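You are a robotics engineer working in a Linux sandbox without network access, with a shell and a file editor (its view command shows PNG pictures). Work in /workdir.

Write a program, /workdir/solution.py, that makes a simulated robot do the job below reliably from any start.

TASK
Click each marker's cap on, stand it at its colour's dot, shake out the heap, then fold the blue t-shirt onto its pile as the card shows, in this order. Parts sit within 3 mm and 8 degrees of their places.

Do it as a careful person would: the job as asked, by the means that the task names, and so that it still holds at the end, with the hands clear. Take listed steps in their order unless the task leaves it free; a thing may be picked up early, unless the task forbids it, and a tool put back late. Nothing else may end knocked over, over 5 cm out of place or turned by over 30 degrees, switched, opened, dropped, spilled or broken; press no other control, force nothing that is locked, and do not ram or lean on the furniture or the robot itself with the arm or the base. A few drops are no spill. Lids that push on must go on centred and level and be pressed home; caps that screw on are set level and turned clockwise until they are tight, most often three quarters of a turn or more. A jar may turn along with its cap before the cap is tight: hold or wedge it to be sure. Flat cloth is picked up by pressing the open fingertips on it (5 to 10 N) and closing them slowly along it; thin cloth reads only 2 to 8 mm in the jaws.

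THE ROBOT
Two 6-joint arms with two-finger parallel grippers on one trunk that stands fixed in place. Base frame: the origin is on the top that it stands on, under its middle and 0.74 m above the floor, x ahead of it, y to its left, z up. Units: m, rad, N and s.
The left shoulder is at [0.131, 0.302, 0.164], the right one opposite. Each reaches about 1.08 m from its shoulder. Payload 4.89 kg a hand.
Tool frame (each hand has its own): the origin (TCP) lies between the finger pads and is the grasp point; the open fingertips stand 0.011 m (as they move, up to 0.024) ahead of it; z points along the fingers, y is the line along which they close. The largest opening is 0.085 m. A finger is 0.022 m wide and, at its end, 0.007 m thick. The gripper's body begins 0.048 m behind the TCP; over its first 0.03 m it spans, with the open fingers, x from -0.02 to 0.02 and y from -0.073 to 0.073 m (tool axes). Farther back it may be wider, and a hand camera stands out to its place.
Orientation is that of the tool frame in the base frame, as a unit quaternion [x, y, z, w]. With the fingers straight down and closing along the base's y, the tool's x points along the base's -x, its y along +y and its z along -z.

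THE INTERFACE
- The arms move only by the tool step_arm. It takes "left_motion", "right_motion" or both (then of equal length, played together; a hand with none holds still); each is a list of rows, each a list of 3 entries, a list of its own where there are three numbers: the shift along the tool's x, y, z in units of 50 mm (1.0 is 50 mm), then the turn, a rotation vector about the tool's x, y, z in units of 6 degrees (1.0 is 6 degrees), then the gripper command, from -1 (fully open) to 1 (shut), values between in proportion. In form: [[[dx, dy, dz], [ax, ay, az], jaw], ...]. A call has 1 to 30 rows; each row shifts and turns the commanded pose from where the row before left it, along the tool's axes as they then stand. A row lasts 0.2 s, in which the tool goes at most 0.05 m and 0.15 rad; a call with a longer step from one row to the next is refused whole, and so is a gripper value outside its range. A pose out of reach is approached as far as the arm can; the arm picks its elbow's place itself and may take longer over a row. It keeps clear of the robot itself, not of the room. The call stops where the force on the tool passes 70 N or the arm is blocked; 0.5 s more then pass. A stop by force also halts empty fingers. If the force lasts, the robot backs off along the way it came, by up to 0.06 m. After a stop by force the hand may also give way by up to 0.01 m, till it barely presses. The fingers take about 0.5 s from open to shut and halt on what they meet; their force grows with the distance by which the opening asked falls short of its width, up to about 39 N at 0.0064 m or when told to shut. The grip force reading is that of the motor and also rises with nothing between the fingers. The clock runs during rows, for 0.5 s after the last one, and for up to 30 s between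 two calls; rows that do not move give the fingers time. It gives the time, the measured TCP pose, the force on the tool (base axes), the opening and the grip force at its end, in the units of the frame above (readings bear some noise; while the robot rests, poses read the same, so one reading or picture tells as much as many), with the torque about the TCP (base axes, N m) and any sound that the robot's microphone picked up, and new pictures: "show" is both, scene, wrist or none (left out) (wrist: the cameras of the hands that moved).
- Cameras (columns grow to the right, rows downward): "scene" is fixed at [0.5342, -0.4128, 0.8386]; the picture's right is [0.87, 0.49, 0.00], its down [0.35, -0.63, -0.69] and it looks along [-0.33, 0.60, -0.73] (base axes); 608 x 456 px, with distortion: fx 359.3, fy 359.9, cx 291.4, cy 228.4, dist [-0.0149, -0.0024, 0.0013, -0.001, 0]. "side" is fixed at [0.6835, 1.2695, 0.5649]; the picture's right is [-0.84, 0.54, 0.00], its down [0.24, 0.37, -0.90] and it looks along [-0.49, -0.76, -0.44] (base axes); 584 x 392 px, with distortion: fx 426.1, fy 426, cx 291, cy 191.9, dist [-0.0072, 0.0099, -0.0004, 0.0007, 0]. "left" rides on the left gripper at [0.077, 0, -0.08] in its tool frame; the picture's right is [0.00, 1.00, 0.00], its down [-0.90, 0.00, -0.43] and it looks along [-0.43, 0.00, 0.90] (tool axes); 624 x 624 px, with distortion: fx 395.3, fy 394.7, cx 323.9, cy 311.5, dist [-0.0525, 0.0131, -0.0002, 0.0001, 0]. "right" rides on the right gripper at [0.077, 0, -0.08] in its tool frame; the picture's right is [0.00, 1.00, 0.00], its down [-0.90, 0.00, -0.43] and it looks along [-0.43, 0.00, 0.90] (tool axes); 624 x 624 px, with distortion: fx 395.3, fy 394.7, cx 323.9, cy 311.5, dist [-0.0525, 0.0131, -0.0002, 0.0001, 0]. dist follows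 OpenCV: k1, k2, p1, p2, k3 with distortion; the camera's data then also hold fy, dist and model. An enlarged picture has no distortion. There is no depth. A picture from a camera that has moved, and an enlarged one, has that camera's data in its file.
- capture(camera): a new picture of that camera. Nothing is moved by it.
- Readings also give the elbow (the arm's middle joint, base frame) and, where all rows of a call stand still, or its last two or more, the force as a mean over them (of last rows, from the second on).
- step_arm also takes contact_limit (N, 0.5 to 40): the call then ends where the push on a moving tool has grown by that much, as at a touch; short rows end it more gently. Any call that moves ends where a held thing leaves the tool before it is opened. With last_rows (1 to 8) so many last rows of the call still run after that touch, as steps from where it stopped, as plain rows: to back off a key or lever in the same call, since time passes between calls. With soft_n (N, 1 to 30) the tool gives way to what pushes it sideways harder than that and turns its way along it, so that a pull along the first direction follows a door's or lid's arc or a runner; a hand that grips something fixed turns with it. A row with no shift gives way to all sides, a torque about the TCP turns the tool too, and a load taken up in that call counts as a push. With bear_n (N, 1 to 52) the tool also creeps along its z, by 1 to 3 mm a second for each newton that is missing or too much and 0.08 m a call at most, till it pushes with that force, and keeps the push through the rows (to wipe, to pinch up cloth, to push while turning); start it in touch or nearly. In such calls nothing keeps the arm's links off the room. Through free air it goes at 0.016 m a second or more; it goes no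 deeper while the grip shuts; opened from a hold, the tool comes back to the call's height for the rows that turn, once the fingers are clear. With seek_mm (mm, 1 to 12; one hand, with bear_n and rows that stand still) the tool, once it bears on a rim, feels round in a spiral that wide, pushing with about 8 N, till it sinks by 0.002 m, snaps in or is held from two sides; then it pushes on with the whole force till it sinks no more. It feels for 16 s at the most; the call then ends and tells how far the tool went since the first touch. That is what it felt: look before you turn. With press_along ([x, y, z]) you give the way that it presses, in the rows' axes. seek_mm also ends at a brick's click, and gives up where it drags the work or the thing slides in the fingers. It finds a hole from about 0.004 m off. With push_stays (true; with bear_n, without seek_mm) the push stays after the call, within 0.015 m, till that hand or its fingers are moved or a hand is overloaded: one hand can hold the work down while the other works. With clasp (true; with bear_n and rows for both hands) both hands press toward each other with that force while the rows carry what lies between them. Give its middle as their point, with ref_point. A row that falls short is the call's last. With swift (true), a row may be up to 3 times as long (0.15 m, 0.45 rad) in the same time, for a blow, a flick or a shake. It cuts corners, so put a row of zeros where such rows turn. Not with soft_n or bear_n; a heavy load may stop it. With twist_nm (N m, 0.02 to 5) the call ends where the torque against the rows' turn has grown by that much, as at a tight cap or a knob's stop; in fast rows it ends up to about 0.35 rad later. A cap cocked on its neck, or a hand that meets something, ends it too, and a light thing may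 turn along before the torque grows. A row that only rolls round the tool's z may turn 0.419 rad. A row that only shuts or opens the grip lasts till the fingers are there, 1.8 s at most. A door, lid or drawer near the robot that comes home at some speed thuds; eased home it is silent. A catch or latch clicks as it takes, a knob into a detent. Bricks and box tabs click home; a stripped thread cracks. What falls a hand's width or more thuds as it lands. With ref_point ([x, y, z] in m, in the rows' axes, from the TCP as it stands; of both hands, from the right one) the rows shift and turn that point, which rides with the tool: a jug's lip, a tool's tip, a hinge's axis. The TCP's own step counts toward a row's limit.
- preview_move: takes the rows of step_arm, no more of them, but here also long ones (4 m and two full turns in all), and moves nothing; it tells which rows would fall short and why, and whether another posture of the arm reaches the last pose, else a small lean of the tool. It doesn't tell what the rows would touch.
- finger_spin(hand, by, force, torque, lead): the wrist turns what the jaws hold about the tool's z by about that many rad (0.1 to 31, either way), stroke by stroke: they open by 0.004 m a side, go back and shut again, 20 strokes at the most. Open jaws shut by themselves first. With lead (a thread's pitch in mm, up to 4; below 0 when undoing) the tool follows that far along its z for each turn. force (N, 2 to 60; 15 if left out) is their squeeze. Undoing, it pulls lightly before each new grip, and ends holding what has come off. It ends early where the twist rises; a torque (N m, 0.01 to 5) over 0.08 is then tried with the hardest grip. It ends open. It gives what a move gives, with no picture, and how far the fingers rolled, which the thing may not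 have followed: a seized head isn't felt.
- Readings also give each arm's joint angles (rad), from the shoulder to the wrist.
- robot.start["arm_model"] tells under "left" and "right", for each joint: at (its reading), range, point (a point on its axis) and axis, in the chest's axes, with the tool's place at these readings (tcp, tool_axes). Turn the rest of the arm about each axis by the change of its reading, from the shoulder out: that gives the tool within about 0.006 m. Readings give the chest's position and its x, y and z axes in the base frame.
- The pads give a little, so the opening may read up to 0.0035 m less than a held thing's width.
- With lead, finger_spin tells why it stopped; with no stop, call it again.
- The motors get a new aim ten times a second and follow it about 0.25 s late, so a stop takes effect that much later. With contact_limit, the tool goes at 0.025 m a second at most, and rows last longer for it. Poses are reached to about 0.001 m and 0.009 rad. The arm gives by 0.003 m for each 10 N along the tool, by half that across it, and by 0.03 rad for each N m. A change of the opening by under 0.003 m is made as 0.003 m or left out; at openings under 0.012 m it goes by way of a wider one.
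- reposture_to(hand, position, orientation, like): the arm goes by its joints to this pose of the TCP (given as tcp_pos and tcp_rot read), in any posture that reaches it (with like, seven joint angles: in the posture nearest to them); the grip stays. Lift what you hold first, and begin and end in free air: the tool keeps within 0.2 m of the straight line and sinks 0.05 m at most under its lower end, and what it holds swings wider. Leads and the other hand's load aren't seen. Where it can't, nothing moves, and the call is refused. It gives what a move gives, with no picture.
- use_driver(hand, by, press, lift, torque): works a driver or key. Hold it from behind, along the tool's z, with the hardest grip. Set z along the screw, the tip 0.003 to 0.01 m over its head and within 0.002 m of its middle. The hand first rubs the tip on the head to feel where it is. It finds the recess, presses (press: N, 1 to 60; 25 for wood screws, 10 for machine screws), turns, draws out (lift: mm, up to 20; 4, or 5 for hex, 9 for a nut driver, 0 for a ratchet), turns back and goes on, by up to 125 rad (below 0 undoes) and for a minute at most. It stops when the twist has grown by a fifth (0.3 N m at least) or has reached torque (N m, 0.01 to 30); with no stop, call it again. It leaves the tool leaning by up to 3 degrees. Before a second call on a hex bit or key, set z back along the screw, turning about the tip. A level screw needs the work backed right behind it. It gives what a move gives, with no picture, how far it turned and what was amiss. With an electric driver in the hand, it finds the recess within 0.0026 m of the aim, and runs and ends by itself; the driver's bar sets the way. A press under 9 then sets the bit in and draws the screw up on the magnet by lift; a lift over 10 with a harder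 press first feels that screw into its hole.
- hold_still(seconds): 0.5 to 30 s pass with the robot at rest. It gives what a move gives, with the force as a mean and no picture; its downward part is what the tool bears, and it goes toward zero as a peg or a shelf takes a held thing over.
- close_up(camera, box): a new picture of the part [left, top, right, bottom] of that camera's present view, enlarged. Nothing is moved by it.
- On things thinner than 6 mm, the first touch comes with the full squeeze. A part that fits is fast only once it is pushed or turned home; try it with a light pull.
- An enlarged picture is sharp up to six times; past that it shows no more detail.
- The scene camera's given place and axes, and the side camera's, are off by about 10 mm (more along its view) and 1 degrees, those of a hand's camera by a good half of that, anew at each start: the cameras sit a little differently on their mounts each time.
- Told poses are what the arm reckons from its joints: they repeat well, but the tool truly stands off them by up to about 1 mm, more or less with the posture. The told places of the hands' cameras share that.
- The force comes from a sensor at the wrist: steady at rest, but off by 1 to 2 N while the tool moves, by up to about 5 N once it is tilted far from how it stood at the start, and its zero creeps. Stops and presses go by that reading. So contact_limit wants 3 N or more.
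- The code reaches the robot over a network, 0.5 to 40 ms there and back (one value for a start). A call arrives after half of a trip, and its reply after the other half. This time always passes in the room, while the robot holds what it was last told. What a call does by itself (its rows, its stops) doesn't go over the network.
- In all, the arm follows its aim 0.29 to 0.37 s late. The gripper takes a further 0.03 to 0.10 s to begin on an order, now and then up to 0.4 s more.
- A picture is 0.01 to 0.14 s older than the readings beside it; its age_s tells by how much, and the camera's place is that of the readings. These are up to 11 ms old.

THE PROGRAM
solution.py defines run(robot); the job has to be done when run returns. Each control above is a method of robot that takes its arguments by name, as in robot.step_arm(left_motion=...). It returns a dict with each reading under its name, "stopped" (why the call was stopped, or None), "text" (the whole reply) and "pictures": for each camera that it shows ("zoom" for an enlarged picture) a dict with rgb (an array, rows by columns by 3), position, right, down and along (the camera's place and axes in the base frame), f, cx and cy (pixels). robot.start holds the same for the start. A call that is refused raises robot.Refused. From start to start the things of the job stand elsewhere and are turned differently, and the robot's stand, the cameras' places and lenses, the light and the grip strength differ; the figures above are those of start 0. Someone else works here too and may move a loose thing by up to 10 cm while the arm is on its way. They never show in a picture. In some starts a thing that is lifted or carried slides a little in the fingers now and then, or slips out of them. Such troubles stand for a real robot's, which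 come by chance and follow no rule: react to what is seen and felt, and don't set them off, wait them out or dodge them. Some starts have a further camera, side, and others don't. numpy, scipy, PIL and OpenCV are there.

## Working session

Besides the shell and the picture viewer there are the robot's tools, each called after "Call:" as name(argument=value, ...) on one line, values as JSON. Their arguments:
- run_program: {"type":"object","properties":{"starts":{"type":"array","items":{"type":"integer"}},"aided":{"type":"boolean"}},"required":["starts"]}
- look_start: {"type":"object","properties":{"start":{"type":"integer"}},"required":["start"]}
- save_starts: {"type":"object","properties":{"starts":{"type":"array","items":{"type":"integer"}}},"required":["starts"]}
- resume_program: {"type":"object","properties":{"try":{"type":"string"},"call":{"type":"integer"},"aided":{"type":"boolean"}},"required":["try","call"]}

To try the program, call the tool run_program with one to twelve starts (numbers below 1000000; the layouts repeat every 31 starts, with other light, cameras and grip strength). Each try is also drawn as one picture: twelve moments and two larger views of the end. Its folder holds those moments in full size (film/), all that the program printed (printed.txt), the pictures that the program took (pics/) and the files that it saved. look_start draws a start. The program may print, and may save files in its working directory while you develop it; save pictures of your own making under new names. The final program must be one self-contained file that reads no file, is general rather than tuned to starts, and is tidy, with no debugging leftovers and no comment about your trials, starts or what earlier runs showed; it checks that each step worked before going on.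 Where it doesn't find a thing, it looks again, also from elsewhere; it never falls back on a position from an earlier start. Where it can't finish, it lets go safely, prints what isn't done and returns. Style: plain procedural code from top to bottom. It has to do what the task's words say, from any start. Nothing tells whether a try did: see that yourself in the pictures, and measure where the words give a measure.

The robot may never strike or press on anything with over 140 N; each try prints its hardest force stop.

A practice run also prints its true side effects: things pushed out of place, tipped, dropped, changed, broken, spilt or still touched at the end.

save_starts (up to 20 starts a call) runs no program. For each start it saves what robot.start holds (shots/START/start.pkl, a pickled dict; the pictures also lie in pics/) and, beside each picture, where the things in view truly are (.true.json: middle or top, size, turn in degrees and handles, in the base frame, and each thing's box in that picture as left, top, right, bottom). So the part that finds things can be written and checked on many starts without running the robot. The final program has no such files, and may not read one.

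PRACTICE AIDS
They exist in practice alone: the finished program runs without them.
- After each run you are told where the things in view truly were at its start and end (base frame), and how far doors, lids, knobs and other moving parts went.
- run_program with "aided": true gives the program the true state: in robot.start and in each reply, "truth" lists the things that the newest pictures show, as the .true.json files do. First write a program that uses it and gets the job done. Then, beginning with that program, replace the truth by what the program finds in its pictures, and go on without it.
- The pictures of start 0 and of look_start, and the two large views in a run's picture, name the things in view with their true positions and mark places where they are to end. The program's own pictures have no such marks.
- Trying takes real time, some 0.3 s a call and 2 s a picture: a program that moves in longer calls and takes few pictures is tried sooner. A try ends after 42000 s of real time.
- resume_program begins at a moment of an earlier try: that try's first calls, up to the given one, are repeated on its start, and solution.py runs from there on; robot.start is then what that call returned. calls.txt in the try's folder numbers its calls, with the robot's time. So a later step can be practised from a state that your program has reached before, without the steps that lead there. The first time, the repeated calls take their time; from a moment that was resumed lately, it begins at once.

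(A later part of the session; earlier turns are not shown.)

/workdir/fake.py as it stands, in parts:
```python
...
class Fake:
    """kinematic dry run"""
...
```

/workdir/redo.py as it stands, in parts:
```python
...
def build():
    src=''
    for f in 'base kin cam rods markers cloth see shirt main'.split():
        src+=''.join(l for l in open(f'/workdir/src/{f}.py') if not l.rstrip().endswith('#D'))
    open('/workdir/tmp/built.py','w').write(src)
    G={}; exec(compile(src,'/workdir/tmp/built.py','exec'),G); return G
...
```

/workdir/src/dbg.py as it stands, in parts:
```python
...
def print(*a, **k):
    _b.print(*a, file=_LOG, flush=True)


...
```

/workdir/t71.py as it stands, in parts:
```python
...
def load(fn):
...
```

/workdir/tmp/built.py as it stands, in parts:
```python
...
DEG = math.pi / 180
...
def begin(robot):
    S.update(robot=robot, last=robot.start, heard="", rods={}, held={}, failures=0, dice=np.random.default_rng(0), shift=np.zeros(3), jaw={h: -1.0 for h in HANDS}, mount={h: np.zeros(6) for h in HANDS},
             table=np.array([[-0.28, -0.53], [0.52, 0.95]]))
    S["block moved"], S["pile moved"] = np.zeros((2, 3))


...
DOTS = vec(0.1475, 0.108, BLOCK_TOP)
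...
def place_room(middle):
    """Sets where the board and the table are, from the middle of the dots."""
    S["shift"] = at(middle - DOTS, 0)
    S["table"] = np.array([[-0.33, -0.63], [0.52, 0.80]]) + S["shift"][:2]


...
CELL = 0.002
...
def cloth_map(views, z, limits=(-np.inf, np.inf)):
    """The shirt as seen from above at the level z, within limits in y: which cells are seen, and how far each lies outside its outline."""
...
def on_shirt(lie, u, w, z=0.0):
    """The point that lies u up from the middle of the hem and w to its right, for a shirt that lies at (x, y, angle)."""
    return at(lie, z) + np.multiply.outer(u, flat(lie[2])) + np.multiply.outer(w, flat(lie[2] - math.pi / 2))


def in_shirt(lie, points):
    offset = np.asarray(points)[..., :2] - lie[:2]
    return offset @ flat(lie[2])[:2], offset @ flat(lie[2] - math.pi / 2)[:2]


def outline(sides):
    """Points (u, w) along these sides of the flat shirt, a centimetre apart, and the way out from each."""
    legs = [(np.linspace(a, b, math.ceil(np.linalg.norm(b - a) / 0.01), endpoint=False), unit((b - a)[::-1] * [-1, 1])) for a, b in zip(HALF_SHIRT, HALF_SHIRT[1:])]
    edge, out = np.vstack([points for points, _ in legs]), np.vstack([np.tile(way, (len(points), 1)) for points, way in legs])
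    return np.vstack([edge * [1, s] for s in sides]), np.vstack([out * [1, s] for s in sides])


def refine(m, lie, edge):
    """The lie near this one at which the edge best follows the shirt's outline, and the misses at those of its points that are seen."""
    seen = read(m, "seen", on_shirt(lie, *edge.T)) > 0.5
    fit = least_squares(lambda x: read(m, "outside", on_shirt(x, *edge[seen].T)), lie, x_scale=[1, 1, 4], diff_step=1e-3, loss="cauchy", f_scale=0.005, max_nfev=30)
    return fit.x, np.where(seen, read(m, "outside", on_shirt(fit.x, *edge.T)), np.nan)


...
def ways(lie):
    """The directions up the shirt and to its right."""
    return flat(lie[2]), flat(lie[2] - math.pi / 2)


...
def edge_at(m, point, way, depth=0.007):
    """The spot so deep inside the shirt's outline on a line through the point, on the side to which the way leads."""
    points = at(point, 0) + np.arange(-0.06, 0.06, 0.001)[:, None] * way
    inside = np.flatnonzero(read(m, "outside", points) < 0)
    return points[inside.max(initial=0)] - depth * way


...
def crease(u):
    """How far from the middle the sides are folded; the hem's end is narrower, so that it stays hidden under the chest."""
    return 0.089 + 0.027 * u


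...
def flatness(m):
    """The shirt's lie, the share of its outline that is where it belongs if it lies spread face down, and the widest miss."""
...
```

```bash
cd /workdir && cat t113.py; cat t103.py; cat t104.py; cat t105.py; ls runs | awk -F_ '{print $1}' | uniq -c | tail -16; df -h . | tail -1
```

```text
"""dev runs: strip, half, pile"""
from redo import *
import pickle
G=build(); globals().update({k:v for k,v in G.items() if k[0]!='_'}); begin(Fake(0,G))
ims=[]; W=int(os.environ.get('W',240))
for dr in sorted(sum([glob.glob('runs/'+a+'*') for a in sys.argv[1:]],[])):
    fs=sorted(glob.glob(dr+'/v*.pkl'),key=lambda f:int(re.search(r'/v(\d+)',f)[1])); tags=[f[:-4].split('_')[-1] for f in fs]
    for i,t in enumerate(tags):
        if tags[i:i+5]!=['strip','bare','dragged','pile','pile']: continue
        j=i+5
        while j<len(tags) and tags[j] in('stereo','pile'): j+=1
        d=pickle.load(open(fs[i],'rb')); place_room(DOTS+d['shift']); ms=cloth_map(d['views'],0.003)
        (x,y),size,angle=cv2.minAreaRect((ms['points']*1000).astype(np.float32)); lie=np.array([x/1000,y/1000,(45+(angle+45)%90)*np.pi/180])
        q=((on_shirt(lie,*np.meshgrid(np.linspace(0.27,-0.27,W),np.linspace(-0.135,0.135,W//2),indexing='ij'))[...,:2]-CORNER)/0.002).astype(np.float32)
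        st=cv2.remap(ms['rgb'],q[...,1],q[...,0],cv2.INTER_CUBIC)[:,:,::-1].copy(); row=[cv2.convertScaleAbs(st,alpha=190/np.median(st[60:-60,40:-40,0]))]
        for k in (i+3,j-1):
            v=pickle.load(open(fs[k],'rb'))['views'][0]
            grid=on_shirt(np.r_[(PILE+d['shift'])[:2]-[0,0.04*(k==i+3)],np.pi+DEG],*np.mgrid[0.16:-0.16:-0.001,-0.16:0.16:0.001])
            im=cv2.resize(warp(v,grid+0.062*Z)[:,:,::-1],(W,W)); im=cv2.convertScaleAbs(im,alpha=190/np.median(im[W//3:-W//3,W//3:-W//3,0])); s=W/320
            if k>i+3: cv2.rectangle(im,(int((160-107.5)*s),int((160-122)*s)),(int((160+107.5)*s),int((160+122)*s)),(0,255,255),1); cv2.putText(im,dr[5:],(3,14),0,0.5,(0,255,255),1)
            row.append(im)
        ims.append(np.hstack(row))
n=int(os.environ.get('N',3)); ims+=[np.zeros_like(ims[0])]*(-len(ims)%n)
cv2.imwrite('tmp/a.png',np.vstack([np.hstack(ims[i:i+n]) for i in range(0,len(ims),n)]))
"""cache all inspection maps of final-build runs"""
from redo import *
import pickle
G=build()
for dr in sorted(sum([glob.glob('runs/'+a+'*') for a in sys.argv[1:]],[])):
    out=f'tmp/maps_{dr[5:]}.pkl'
    if os.path.exists(out): continue
    r=Run(dr[5:],G); S=G['S']; L=[]
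    for k in r.inspections():
        try: m=r.map(k)
        except Exception as e: print(dr,k,e); continue
        if m: L.append((k,m,*G['flatness'](m)))
    pickle.dump((S['shift'],L),open(out,'wb'))
"""flat / one / strip, upper part, in the flat's frame"""
from redo import *
import pickle
np.set_printoptions(precision=3,suppress=True,linewidth=200)
G=build(); globals().update({k:v for k,v in G.items() if k[0]!='_'}); begin(Fake(0,G))
ims=[]
def crop(m,lie):
    grid=on_shirt(lie,*np.mgrid[0.52:0.2:-0.0015,-0.125:0.125:0.0015]); q=((grid[...,:2]-CORNER)/CELL).astype(np.float32)
    im=cv2.remap(m['rgb'],q[...,1],q[...,0],cv2.INTER_CUBIC)[:,:,::-1].copy(); im=cv2.convertScaleAbs(im,alpha=190/np.median(im[60:,50:-50,0]))
    for w in (-0.1,0,0.1): cv2.line(im,(int((w+0.125)/0.0015),0),(int((w+0.125)/0.0015),45),(0,255,255),1)
    return im
for f in sorted(sum([glob.glob('tmp/maps_'+a+'*') for a in sys.argv[1:]],[])):
    sh,L=pickle.load(open(f,'rb')); place_room(DOTS+sh)
    for i in range(len(L)-2):
        A=[len(x[1]['points'])*CELL**2 for x in L[i:i+3]]
        if L[i][3]>0.84 and 0.12<A[1]<0.15 and A[2]<0.105:
            lie=L[i][2]; u,w=outline([1,-1])[0].T
            l1,_=refine(L[i+1][1],lie,np.c_[u,np.clip(w,0.002-crease(u),1)]); l2,_=refine(L[i+2][1],l1,np.c_[u,np.clip(w,0.002-crease(u),crease(u)-0.002)])
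            m=L[i+2][1]; neck,miss=find_collar(m,l2); off=in_shirt(l2,on_shirt(neck,NECK,0))[1]
            e=lambda m,l,u,s: in_shirt(l,edge_at(m,on_shirt(l,u,s*0.1),s*ways(l)[1],0))[1]
            print(f[9:-4].replace('_start',' '),L[i][0],sh[:2].round(2),f'ang {lie[2]/DEG:.0f} x {lie[0]:.3f} share {L[i][3]:.2f} | inner edge',np.array([e(L[i+1][1],l1,u,-1) for u in (0.03,0.15,0.28,0.36,0.43)]),f'| collar {off:.3f} miss {miss:.4f}',np.array([e(m,l2,0.43,s)-off for s in (-1,1)]))
            im=np.hstack([crop(L[i+1][1],l1),crop(m,l2)]); cv2.putText(im,f[9:-4].replace('_start',' ')+f' {L[i][0]}',(3,205),0,0.5,(0,255,255),1); ims.append(im)
n=5; ims+=[np.zeros_like(ims[0])]*(-len(ims)%n)
cv2.imwrite('tmp/a.png',np.vstack([np.hstack(ims[i:i+n]) for i in range(0,len(ims),n)]))
"""every try at the pile: strip, collar view, result"""
import sys,os,cv2,numpy as np,pickle
from redo import *
np.set_printoptions(precision=3,suppress=True,linewidth=200)
G=build(); ims=[]; W=int(os.environ.get('W',320))
for dr in sorted(sum([glob.glob('runs/'+a+'*') for a in sys.argv[1:]],[])):
    r=Run(dr[5:],G); S=G['S']; sh=S['shift']; L=pickle.load(open(f'tmp/maps_{dr[5:]}.pkl','rb'))[1]; ks=[x[0] for x in L]
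    tops=[k for k in r.num if k and r.hand(k)=='right' and np.linalg.norm(np.array(r.info(k)['position'])-sh-[0.37,0.05,0.45])<0.11 and abs(r.info(k)['position'][2]-0.447)<0.01]
    for a,b in zip(tops,tops[1:]):
        if any(a<k<b for k in ks) or a<min(ks): continue
        m0=G['cloth_map']([r.glance(a,False)],0.047,(-np.inf,G['boxes']()[0,1,1]+0.03))
        (x,y),size,angle=cv2.minAreaRect((m0['points']*1000).astype(np.float32)); pile=np.array([x/1000,y/1000,(135+(angle+45)%90)*np.pi/180])
        v=r.glance(b,False); m=G['cloth_map']([v],0.062,(-np.inf,G['boxes']()[0,1,1]+0.03)); u,w=G['in_shirt'](pile,m['points'])
        grid=G['on_shirt'](pile,*np.mgrid[0.16:-0.16:-0.001,-0.16:0.16:0.001])
        im=cv2.resize(G['warp'](v,grid+[0,0,0.062])[:,:,::-1],(W,W)); im=cv2.convertScaleAbs(im,alpha=170/np.median(im[W//3:-W//3,W//3:-W//3,0]))
        k=W/320; cv2.rectangle(im,(int((160-107.5)*k),int((160-122)*k)),(int((160+107.5)*k),int((160+122)*k)),(0,255,255),1); cv2.line(im,(W//2,0),(W//2,40),(0,255,255),1)
        ms=[x for x in L if x[0]<a][-1][1]; (x,y),size,angle=cv2.minAreaRect((ms['points']*1000).astype(np.float32)); lie=np.array([x/1000,y/1000,(45+(angle+45)%90)*np.pi/180])
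        q=((G['on_shirt'](lie,*np.meshgrid(np.linspace(0.27,-0.27,W),np.linspace(-0.135,0.135,W//2),indexing='ij'))[...,:2]-G['CORNER'])/0.002).astype(np.float32)
        st=cv2.remap(ms['rgb'],q[...,1],q[...,0],cv2.INTER_CUBIC)[:,:,::-1].copy(); st=cv2.convertScaleAbs(st,alpha=190/np.median(st[60:-60,50:-50,0]))
        cv2.putText(im,dr[5:]+f' {b}',(3,14),0,0.5,(0,255,255),1); ims.append(np.hstack([st,im]))
        pr=G['find_print'](m)
        print(dr[5:],b,np.array([u.min(),u.max(),w.min(),w.max()]),pr is not None and np.subtract(G['in_shirt'](pile,pr),G['in_shirt'](pile,G['find_print'](m0))))
n=int(os.environ.get('N',4)); ims+=[np.zeros_like(ims[0])]*(-len(ims)%n)
cv2.imwrite('tmp/a.png',np.vstack([np.hstack(ims[i:i+n]) for i in range(0,len(ims),n)]))
     12 082
     12 083
     12 084
      1 085
      1 086
      4 087
      3 088
     12 089
      1 090
      1 091
      1 092
     12 093
      1 res281.pkl
      1 res288.pkl
      1 res292.pkl
      1 res302.pkl
/dev/vda        252G   20G   62G  25% /
```

```bash
cd /workdir && cat > t115.py <<'E'
"""strip width along u, for dev runs (pickles) and final runs (cached maps)"""
from redo import *
import pickle
np.set_printoptions(precision=0,suppress=True,linewidth=200)
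G=build(); globals().update({k:v for k,v in G.items() if k[0]!='_'}); begin(Fake(0,G))
U=(0.03,0.09,0.15,0.2,0.24,0.28,0.36,0.43)
def show(name,sh,fl,one,strip):
    lie,share,_=flatness(fl); u,w=outline([1,-1])[0].T
    l1,_=refine(one,lie,np.c_[u,np.clip(w,0.002-crease(u),1)]); l2,_=refine(strip,l1,np.c_[u,np.clip(w,0.002-crease(u),crease(u)-0.002)])
    e=lambda m,l,u,s: in_shirt(l,edge_at(m,on_shirt(l,u,s*0.1),s*ways(l)[1],0))[1]
    a=np.array([-e(strip,l2,u,-1) for u in U])*1000; b=np.array([e(strip,l2,u,1) for u in U])*1000
    print(name,f'{sh[1]:5.2f} {lie[2]/DEG:3.0f} {share:.2f} turn {(l1[2]-lie[2])/DEG:4.1f}','in',a,'out',b); return np.r_[a,b]
for arg in sys.argv[1:]:
    R=[]
    for f in sorted(glob.glob('tmp/maps_'+arg+'*')):
        sh,L=pickle.load(open(f,'rb')); place_room(DOTS+sh)
        for i in range(len(L)-2):
            A=[len(x[1]['points'])*CELL**2 for x in L[i:i+3]]
            if L[i][3]>0.78 and 0.12<A[1]<0.15 and A[2]<0.105: R.append(show(f[9:-4],sh,*[x[1] for x in L[i:i+3]]))
    for dr in sorted(glob.glob('runs/'+arg+'*')):
        fs=sorted(glob.glob(dr+'/v*.pkl'),key=lambda f:int(re.search(r'/v(\d+)',f)[1])); tags=[f[:-4].split('_')[-1] for f in fs]
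        for i,t in enumerate(tags):
            if tags[i+1:i+3]==['one','strip']:
                ds=[pickle.load(open(f,'rb')) for f in fs[i:i+3]]; place_room(DOTS+ds[0]['shift'])
                R.append(show(dr[5:],ds[0]['shift'],*[cloth_map(d['views'],0.003) for d in ds]))
    print('mean',np.mean(R,0),'\nstd ',np.std(R,0))
E
python t115.py 084 089 093
```

```text
084_start248 -0.00  99 0.95 turn  0.7 in [84. 89. 92. 94. 96. 96. 98. 98.] out [87. 88. 89. 93. 95. 95. 97. 99.]
084_start251  0.05 100 0.92 turn  0.7 in [88. 92. 95. 94. 96. 97. 98. 99.] out [ 87.  90.  95.  97.  96.  98. 100.  97.]
084_start252  0.10  98 0.96 turn -1.6 in [81. 87. 89. 90. 92. 92. 95. 94.] out [81. 85. 89. 90. 89. 89. 95. 98.]
084_start254  0.00  91 0.95 turn -3.3 in [82. 88. 94. 93. 89. 91. 97. 97.] out [85. 87. 89. 92. 92. 94. 96. 92.]
084_start256  0.10 101 0.95 turn -2.1 in [86. 89. 90. 91. 92. 92. 93. 94.] out [87. 91. 88. 85. 89. 91. 94. 98.]
084_start258  0.10 102 0.91 turn -0.9 in [82. 87. 90. 91. 93. 92. 94. 93.] out [83. 87. 86. 89. 92. 95. 97. 95.]
084_start259  0.10 102 0.92 turn  0.8 in [86. 89. 95. 97. 98. 99. 97. 97.] out [ 87.  90.  92.  92.  95.  95.  97. 100.]
084_start260  0.05 103 0.99 turn  1.2 in [85. 90. 92. 94. 92. 93. 96. 97.] out [85. 88. 92. 92. 92. 94. 99. 96.]
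084_start264  0.00 100 0.99 turn  1.7 in [84. 87. 94. 94. 97. 97. 94. 90.] out [82. 89. 93. 92. 94. 94. 95. 92.]
084_start270  0.10 108 0.90 turn  1.7 in [88. 93. 94. 95. 96. 97. 96. 95.] out [87. 94. 95. 95. 94. 93. 96. 98.]
mean [85. 89. 93. 93. 94. 95. 96. 95. 85. 89. 91. 92. 93. 94. 97. 97.] 
std  [2. 2. 2. 2. 3. 3. 2. 3. 2. 2. 3. 3. 2. 2. 2. 3.]
089_start280 -0.00 100 0.98 turn  0.4 in [ 84.  91.  97. 100. 101. 102. 102. 100.] out [ 86.  86.  99. 100.  97.  96. 100. 100.]
089_start281  0.05 103 0.97 turn  1.3 in [ 87.  91.  91.  96.  99. 102. 100.  99.] out [ 88.  91.  91.  94.  95.  96.  97. 101.]
089_start281  0.05 103 0.85 turn  1.0 in [90. 94. 94. 96. 98. 98. 99. 97.] out [ 89.  95.  98.  99. 100.  99.  97.  99.]
089_start284 -0.00 101 0.97 turn  0.9 in [ 85.  92.  96.  98.  99. 101. 102.  95.] out [ 88.  89.  95.  98.  96.  96. 100.  98.]
089_start286  0.00  99 0.96 turn  0.7 in [ 81.  89.  94.  96.  97.  98. 100.  98.] out [ 88.  90.  90.  93.  95.  95. 100. 101.]
089_start288  0.10 100 0.92 turn -3.4 in [ 86.  93.  91.  93.  94.  97.  97. 103.] out [ 84.  90.  93.  93.  94.  97. 101. 106.]
089_start288  0.10 102 0.90 turn -2.9 in [85. 88. 87. 89. 93. 92. 95. 99.] out [ 86.  84.  86.  88.  91.  91.  99. 105.]
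089_start292 -0.10 106 0.92 turn  1.3 in [ 85.  83.  86.  88.  91.  96.  99. 100.] out [83. 87. 91. 93. 93. 93. 97. 99.]
089_start294  0.00 100 0.95 turn  1.4 in [78. 84. 89. 91. 95. 96. 98. 97.] out [81. 87. 92. 94. 95. 95. 98. 97.]
089_start296 -0.00 102 0.95 turn  2.0 in [ 85.  92.  94.  98. 101. 100.  97.  92.] out [88. 96. 98. 98. 98. 98. 97. 97.]
089_start298  0.10 105 0.96 turn  0.1 in [ 87.  91.  96.  99. 101. 101.  99.  98.] out [88. 87. 90. 96. 98. 98. 98. 99.]
089_start302  0.10 101 0.96 turn  0.3 in [86. 91. 95. 97. 98. 96. 96. 95.] out [88. 91. 93. 93. 95. 94. 97. 96.]
089_start302  0.10 109 0.91 turn -0.7 in [87. 91. 93. 92. 92. 94. 95. 97.] out [87. 92. 94. 96. 96. 96. 95. 95.]
089_start308 -0.05  93 0.97 turn  0.5 in [73. 85. 89. 93. 95. 95. 98. 97.] out [81. 88. 88. 92. 94. 96. 99. 98.]
089_start308 -0.05 105 0.90 turn  1.9 in [87. 89. 91. 93. 95. 96. 99. 99.] out [ 91.  85.  88.  93.  96.  96. 100. 100.]
089_start308 -0.05 103 0.88 turn  0.6 in [84. 90. 91. 94. 92. 94. 99. 99.] out [83. 85. 88. 94. 99. 99. 98. 93.]
089_start331 -0.10  88 0.92 turn  0.2 in [ 76.  84.  90.  95.  96.  98. 100.  96.] out [80. 88. 92. 95. 96. 95. 98. 97.]
mean [84. 89. 92. 95. 96. 97. 99. 98. 86. 89. 92. 95. 96. 96. 98. 99.] 
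std  [4. 3. 3. 3. 3. 3. 2. 2. 3. 3. 4. 3. 2. 2. 2. 3.]
093_start262 -0.10  96 0.94 turn  1.1 in [77. 86. 93. 93. 97. 97. 96. 91.] out [ 89.  89.  84.  88.  92.  93. 101.  97.]
093_start270  0.10  97 0.99 turn  1.7 in [ 81.  86.  92.  94.  96.  99. 100. 100.] out [ 82.  88.  95.  98.  98.  99. 102.  99.]
093_start281  0.05 100 0.96 turn  1.2 in [84. 96. 94. 98. 98. 97. 98. 99.] out [ 89.  91.  91.  91.  93.  95.  99. 100.]
093_start288  0.10 104 0.97 turn  0.2 in [ 84.  95. 102. 103. 103. 101.  98. 100.] out [ 88.  88.  92.  93.  96.  97. 100. 102.]
093_start292 -0.10  96 0.98 turn  0.1 in [76. 89. 87. 88. 94. 94. 95. 95.] out [73. 81. 84. 91. 95. 96. 96. 92.]
093_start294  0.00  94 0.85 turn -1.5 in [ 83.  85.  91.  95.  99.  97.  98. 101.] out [ 84.  90.  94.  93.  92.  96. 103. 100.]
093_start302  0.10 100 0.94 turn  1.2 in [ 69.  85.  95.  96.  99. 100.  99.  96.] out [ 88.  91.  90.  92.  93.  95. 100. 101.]
093_start308 -0.05  88 0.80 turn -0.1 in [ 84.  88.  94.  94.  96. 101.  98.  97.] out [ 87.  89.  93.  93.  93.  94. 103.  98.]
093_start405  0.05 100 0.99 turn  0.3 in [ 87.  95.  98.  98.  99. 100.  98.  98.] out [ 88.  91.  91.  93.  95.  98. 100.  98.]
093_start407  0.10 102 0.93 turn -0.1 in [ 84.  95. 100. 100. 103. 101.  98.  92.] out [90. 88. 91. 94. 94. 94. 99. 98.]
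093_start414  0.10 101 0.98 turn  0.9 in [ 76.  91.  97.  99.  99. 100.  95.  99.] out [ 87.  89.  90.  92.  96.  96. 100. 102.]
093_start424 -0.10  97 0.99 turn  0.8 in [ 89.  93.  99.  99.  99. 100.  96.  96.] out [89. 89. 95. 95. 94. 95. 97. 94.]
mean [ 81.  90.  95.  96.  99.  99.  97.  97.  86.  89.  91.  93.  94.  96. 100.  98.] 
std  [5. 4. 4. 4. 3. 2. 1. 3. 5. 3. 3. 2. 2. 2. 2. 3.]
```

```bash
cd /workdir && W=400 N=2 python t113.py 093_start302 093_start424 093_start405 093_start308 093_start294 093_start288; for s in 262 270 281 288 292 294 302 308 405 407 424; do echo -n "$s "; grep "^on pile" runs/093_start$s/log.txt; done
```

```text
262 on pile [-0.109  0.131 -0.111  0.099] [-0.028 -0.008]
270 on pile [-0.115  0.123 -0.106  0.111] [-0.015 -0.004]
281 on pile [-0.113  0.133 -0.103  0.108] [-0.018  0.005]
288 on pile [-0.116  0.126 -0.109  0.102] [-0.017 -0.007]
292 on pile [-0.109  0.139 -0.109  0.098] [-0.024 -0.004]
294 on pile [-0.124  0.11  -0.101  0.104] [-0.002  0.007]
302 on pile [-0.115  0.129 -0.111  0.123] [-0.013  0.002]
308 on pile [-0.109  0.123 -0.118  0.096] [-0.024 -0.021]
405 on pile [-0.115  0.135 -0.117  0.109] [-0.019 -0.002]
407 on pile [-0.111  0.133 -0.109  0.099] [-0.024 -0.009]
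424 on pile [-0.117  0.13  -0.104  0.122] [-0.019  0.   ]
```

View /workdir/tmp/a.png

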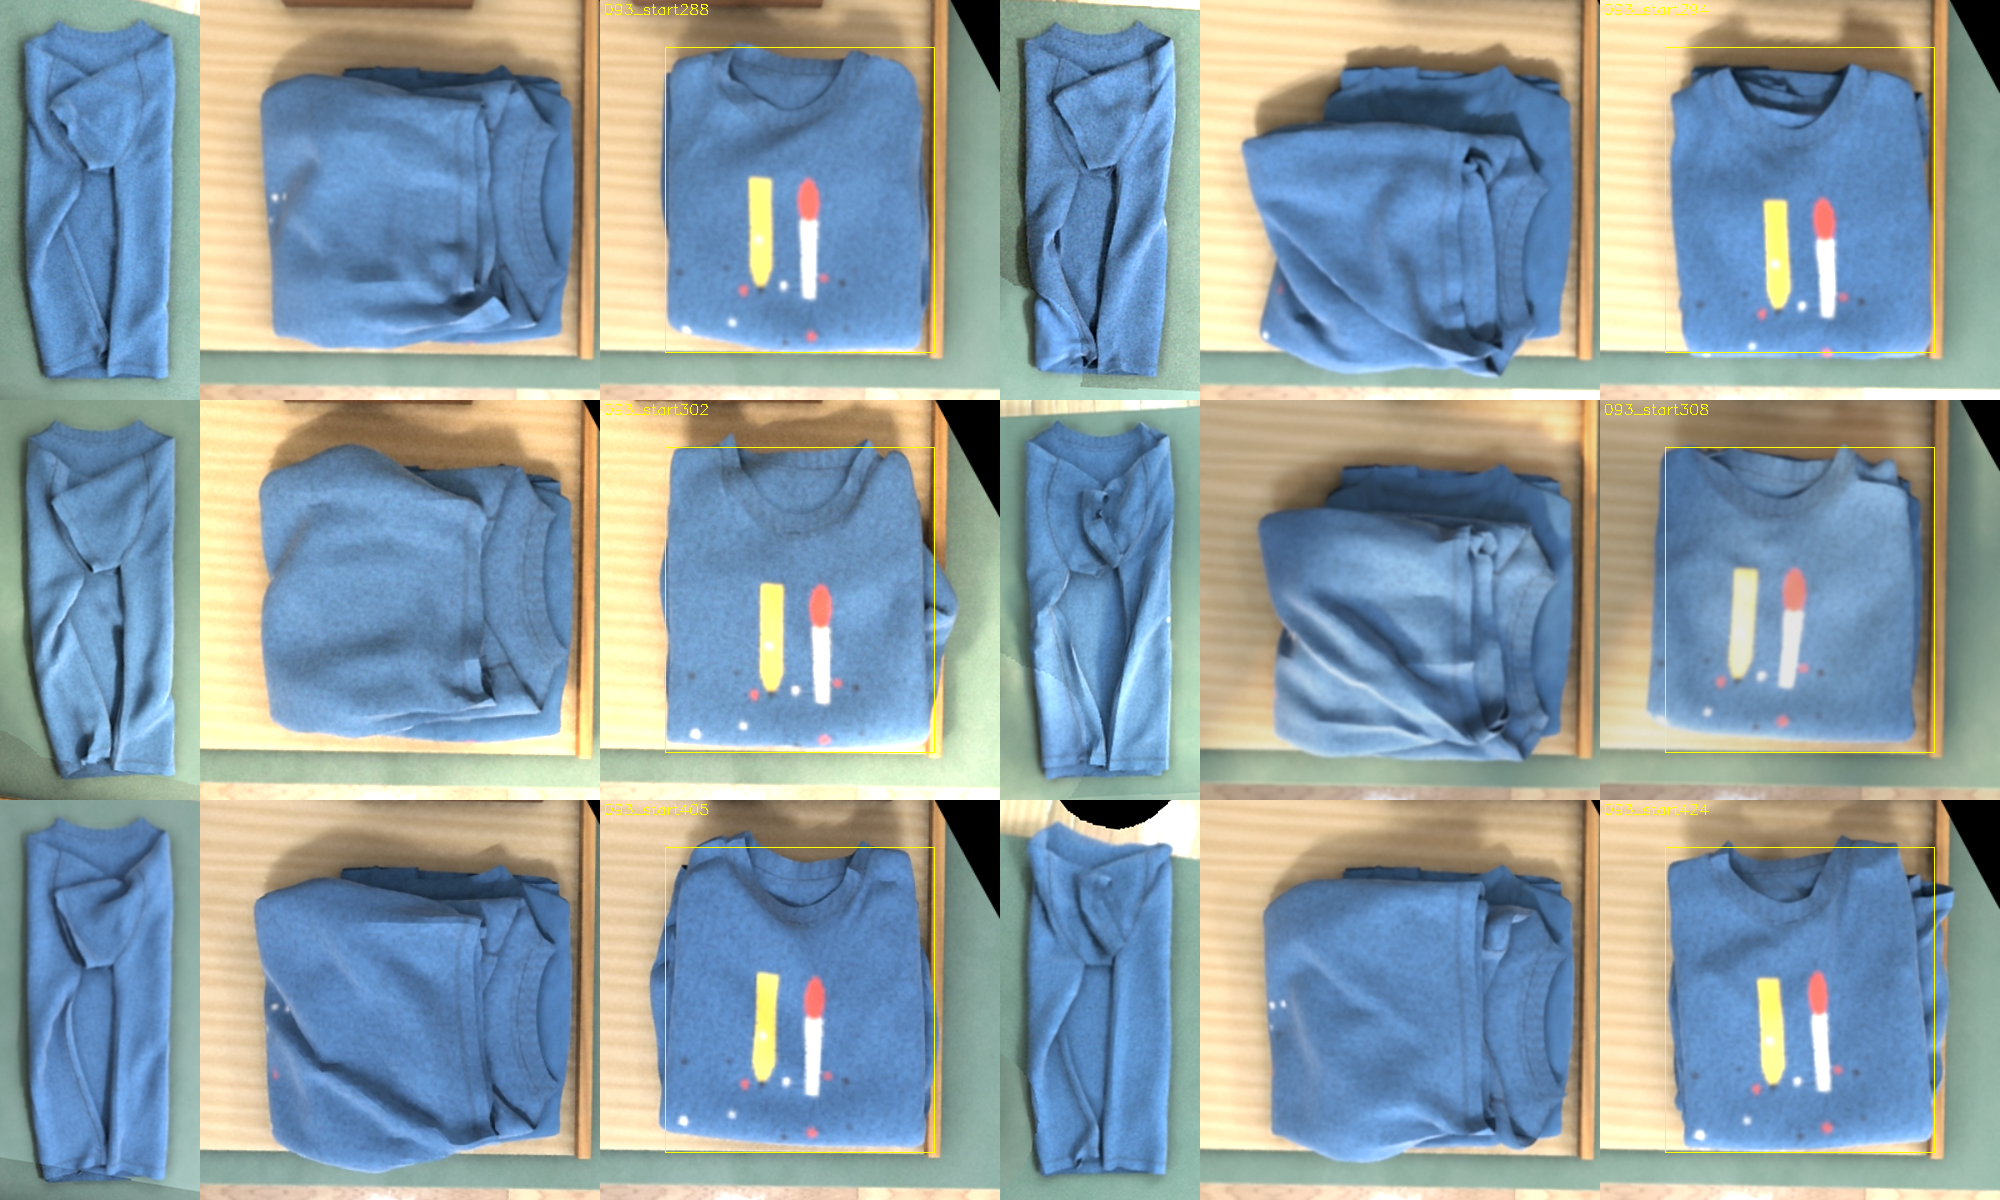

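```bash
cd /workdir && cat t109.py; cat t110.py | head -40; diff src/shirt_v12.py src/shirt.py | cut -c1-220
```

```text
from redo import *
import pickle
np.set_printoptions(precision=3,suppress=True,linewidth=250)
g=G=build()
def stop(*a): raise Done
G['inspect']=stop; plan0=G['plan']; out=[]; first=[0]
def plan(given,closing=None,slant=0,spacing=0.09):
    legs=plan0(given,closing,slant,spacing)
    if spacing<0.09: out.append('fine'); return legs
    if closing: first[0]=math.atan2(closing['left'][1],closing['left'][0])*57.3+90
    for h in ('left','right'):
      if h in given:
        out.append(h[0])
        for leg in legs[1 if closing else 0:]:
            R=leg[-1][h][1]; out.append(f"({(math.atan2(-R[0,1],R[1,1])*57.3+180-first[0]*(h=='left')+180)%360-180:.0f},{math.asin(R[2,0])*57.3:.0f})")
    out.append('|')
    return legs
G['plan']=plan
for name,k in [('089_start288',407),('089_start288',567),('089_start302',395),('089_start302',766),('089_start298',348),('084_start252',417),('084_start256',333),('084_start258',416),('084_start259',319),('084_start270',435),('084_start270',514),('084_start270',559),('089_start280',348),('089_start296',351),('089_start281',525),('089_start331',348),('089_start308',357),('089_start292',608),('084_start254',355)]:
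    sh,L=pickle.load(open(f'tmp/maps_{name}.pkl','rb')); _,m,lie,*_=[x for x in L if x[0]==k][0]
    f=Fake(0,g); f.thick=0.003; g['S'].clear(); g['begin'](f); g['place_room'](g['DOTS']+sh); out.clear()
    try: g['fold_side'](m,lie,-1)
    except Done: pass
    except G['Stuck'] as e: out.append(str(e))
    print(name[9:],k,f'{lie[0]:.3f}',''.join(out))
from redo import *
import pickle
G=build(); globals().update({k:v for k,v in G.items() if k[0]!='_'}); begin(Fake(0,G))
for f in sorted(glob.glob('tmp/maps_08*')):
    sh,L=pickle.load(open(f,'rb')); o=[]
    for k,m,*_ in L:
        if not m: continue
        (a, b), inner = chroma(m["rgb"]), m["body"] & (m["outside"] < -0.008)
        c = inner & (b - a < np.median((b - a)[m["body"]]) - 0.7); w=inner & (b - a < 0.15) & (m["rgb"].min(-1) > 200)&~c
        o.append(f'{c.sum()}+{w.sum()}')
    print(f[9:-4],*o)
231,234c231,235
<     for side in (1, -1):
<         hem, seam, shoulder = np.maximum(read(m, "outside", on_shirt(lie, [0, 0.03, 0.455], np.array([0.14, 0.17, 0.115]) * side)), 0)
<         shifts = {"right": seam * side * right + (away - hem) * up, "left": (away + 1.1 * shoulder) * up}
<         ends = {"right": in_reach(on_shirt(lie, 0.022 + away - min(near, 0), 0.01 + 0.128 * side)), "left": in_reach(on_shirt(lie, 0.425 + away, 0.115 * side))}
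---
>     for side in (-1, 1):
>         hem, shoulder = np.maximum(read(m, "outside", on_shirt(lie, [0, 0.455], np.array([0.14, 0.115]) * side)), 0)
>         seam = max(0, *read(m, "outside", on_shirt(lie, [hem + 0.03], 0.17 * side)))
>         shifts = {"right": seam * side * right + (away - hem - 0.003) * up, "left": (away + shoulder + 0.004) * up}
>         ends = {"right": in_reach(on_shirt(lie, 0.019 + away - min(near, 0), 0.014 + 0.132 * side)), "left": in_reach(on_shirt(lie, 0.429 + away, 0.115 * side))}
276a278,286
> def lay_in_turn(legs, tracks):
>     """Lays the hem down before the sleeve, since the left shoulder swings over the hem's inner end."""
>     heading = lean_of("left")[0]
>     follow(legs, 0.025)
>     lay(plan({"right": tracks["right"][2:]}), 0.025)
>     approach({"right": (*rest(), OPEN)})
>     lay(plan({"left": tracks["left"][1:] - np.r_[0, 0, 0, (lean_of("left")[0] - heading + 180) % 360 - 180]}), 0.025)
> 
> 
286,287c296,298
<     legs = pinch(tracks, {"right": out, "left": off_cuff})
<     if not attempt(lay, legs, 0.025):
---
>     lagging = {"right": tracks["right"][:3], "left": [cuff + part * (tracks["left"][1][:3] - cuff - 0.025 * up) for part in (0, 0.35, 0.7)]}
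>     legs = pinch(tracks if side > 0 else lagging, {"right": out, "left": off_cuff})
>     if not (attempt(lay, legs, 0.025) if side > 0 else attempt(lay_in_turn, legs, tracks)):
384,385c395,396
<     sticks_out = np.minimum(np.abs(w) - PILE_HALF[1] - 0.003, np.abs(w - across) - 0.12).max() > 0
<     if abs(along - 0.015) > 0.022 or abs(across + 0.002) > 0.022 or np.abs(u).max() > PILE_HALF[0] + 0.02 or sticks_out:
---
>     sticks_out = np.minimum(np.abs(w) - PILE_HALF[1] - 0.01, np.abs(w - across) - 0.122).max() > 0
>     if abs(along - 0.015) > 0.028 or abs(across) > 0.028 or np.abs(u).max() > PILE_HALF[0] + 0.024 or sticks_out:
432c443,444
<         if on_table and share > max(0.85, 0.91 - 0.01 * done.count(spread)) and lately(done, fold, smooth).count(fold) < 2:
---
>         smoothed = len(lately(done, smooth))
>         if on_table and share > 0.91 - 0.06 * min(smoothed, 2) and lately(done, fold, smooth).count(fold) < 2:
434c446
<         if share > 0.5 + 0.19 * len(lately(done, smooth)) and widest < 0.07:
---
>         if share > 0.5 + 0.19 * smoothed and widest < 0.07:
451,453d462
<     neck, miss = find_collar(m, lie)
<     if miss < 0.0028 and abs(in_shirt(lie, on_shirt(neck, NECK, 0))[1]) > 0.018:
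<         raise Stuck("the collar isn't in the middle")
```

```bash
cd /workdir && W=240 N=5 python t105.py 084 089 | cut -c1-120
```

```text
084_start248 369 [-0.115  0.125 -0.109  0.106] [0.011 0.012]
084_start251 465 [-0.115  0.134 -0.102  0.107] [ 0.019 -0.006]
084_start252 476 [-0.115  0.127 -0.105  0.102] [0.01  0.012]
084_start254 415 [-0.113  0.134 -0.102  0.099] [0.019 0.004]
084_start256 393 [-0.115  0.127 -0.112  0.101] [0.013 0.008]
084_start258 477 [-0.107  0.136 -0.108  0.103] [ 0.027 -0.003]
084_start259 380 [-0.112  0.134 -0.111  0.101] [ 0.022 -0.005]
084_start260 374 [-0.113  0.133 -0.107  0.098] [ 0.014 -0.003]
084_start264 409 [-0.107  0.135 -0.102  0.1  ] [ 0.025 -0.004]
084_start270 618 [-0.109  0.141 -0.106  0.098] [ 0.023 -0.002]
089_start280 408 [-0.119  0.131 -0.108  0.107] [0.013 0.01 ]
089_start281 581 [-0.123  0.132 -0.119  0.114] [0.007 0.019]
089_start284 385 [-0.112  0.136 -0.113  0.104] [0.015 0.007]
089_start286 367 [-0.113  0.135 -0.103  0.103] [ 0.021 -0.001]
089_start294 543 [-0.116  0.13  -0.104  0.101] [0.014 0.001]
089_start296 409 [-0.124  0.125 -0.11   0.101] [0.002 0.001]
089_start298 411 [-0.122  0.123 -0.109  0.098] [ 0.011 -0.006]
089_start302 457 [-0.113  0.135 -0.108  0.111] [0.02  0.021]
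089_start302 826 [-0.109  0.141 -0.109  0.097] [0.037 0.009]
089_start308 415 [-0.111  0.126 -0.108  0.102] [ 0.021 -0.009]
089_start308 831 [-0.122  0.125 -0.112  0.097] [ 0.017 -0.002]
089_start331 409 [-0.121  0.115 -0.104  0.113] [ 0.008 -0.001]
```

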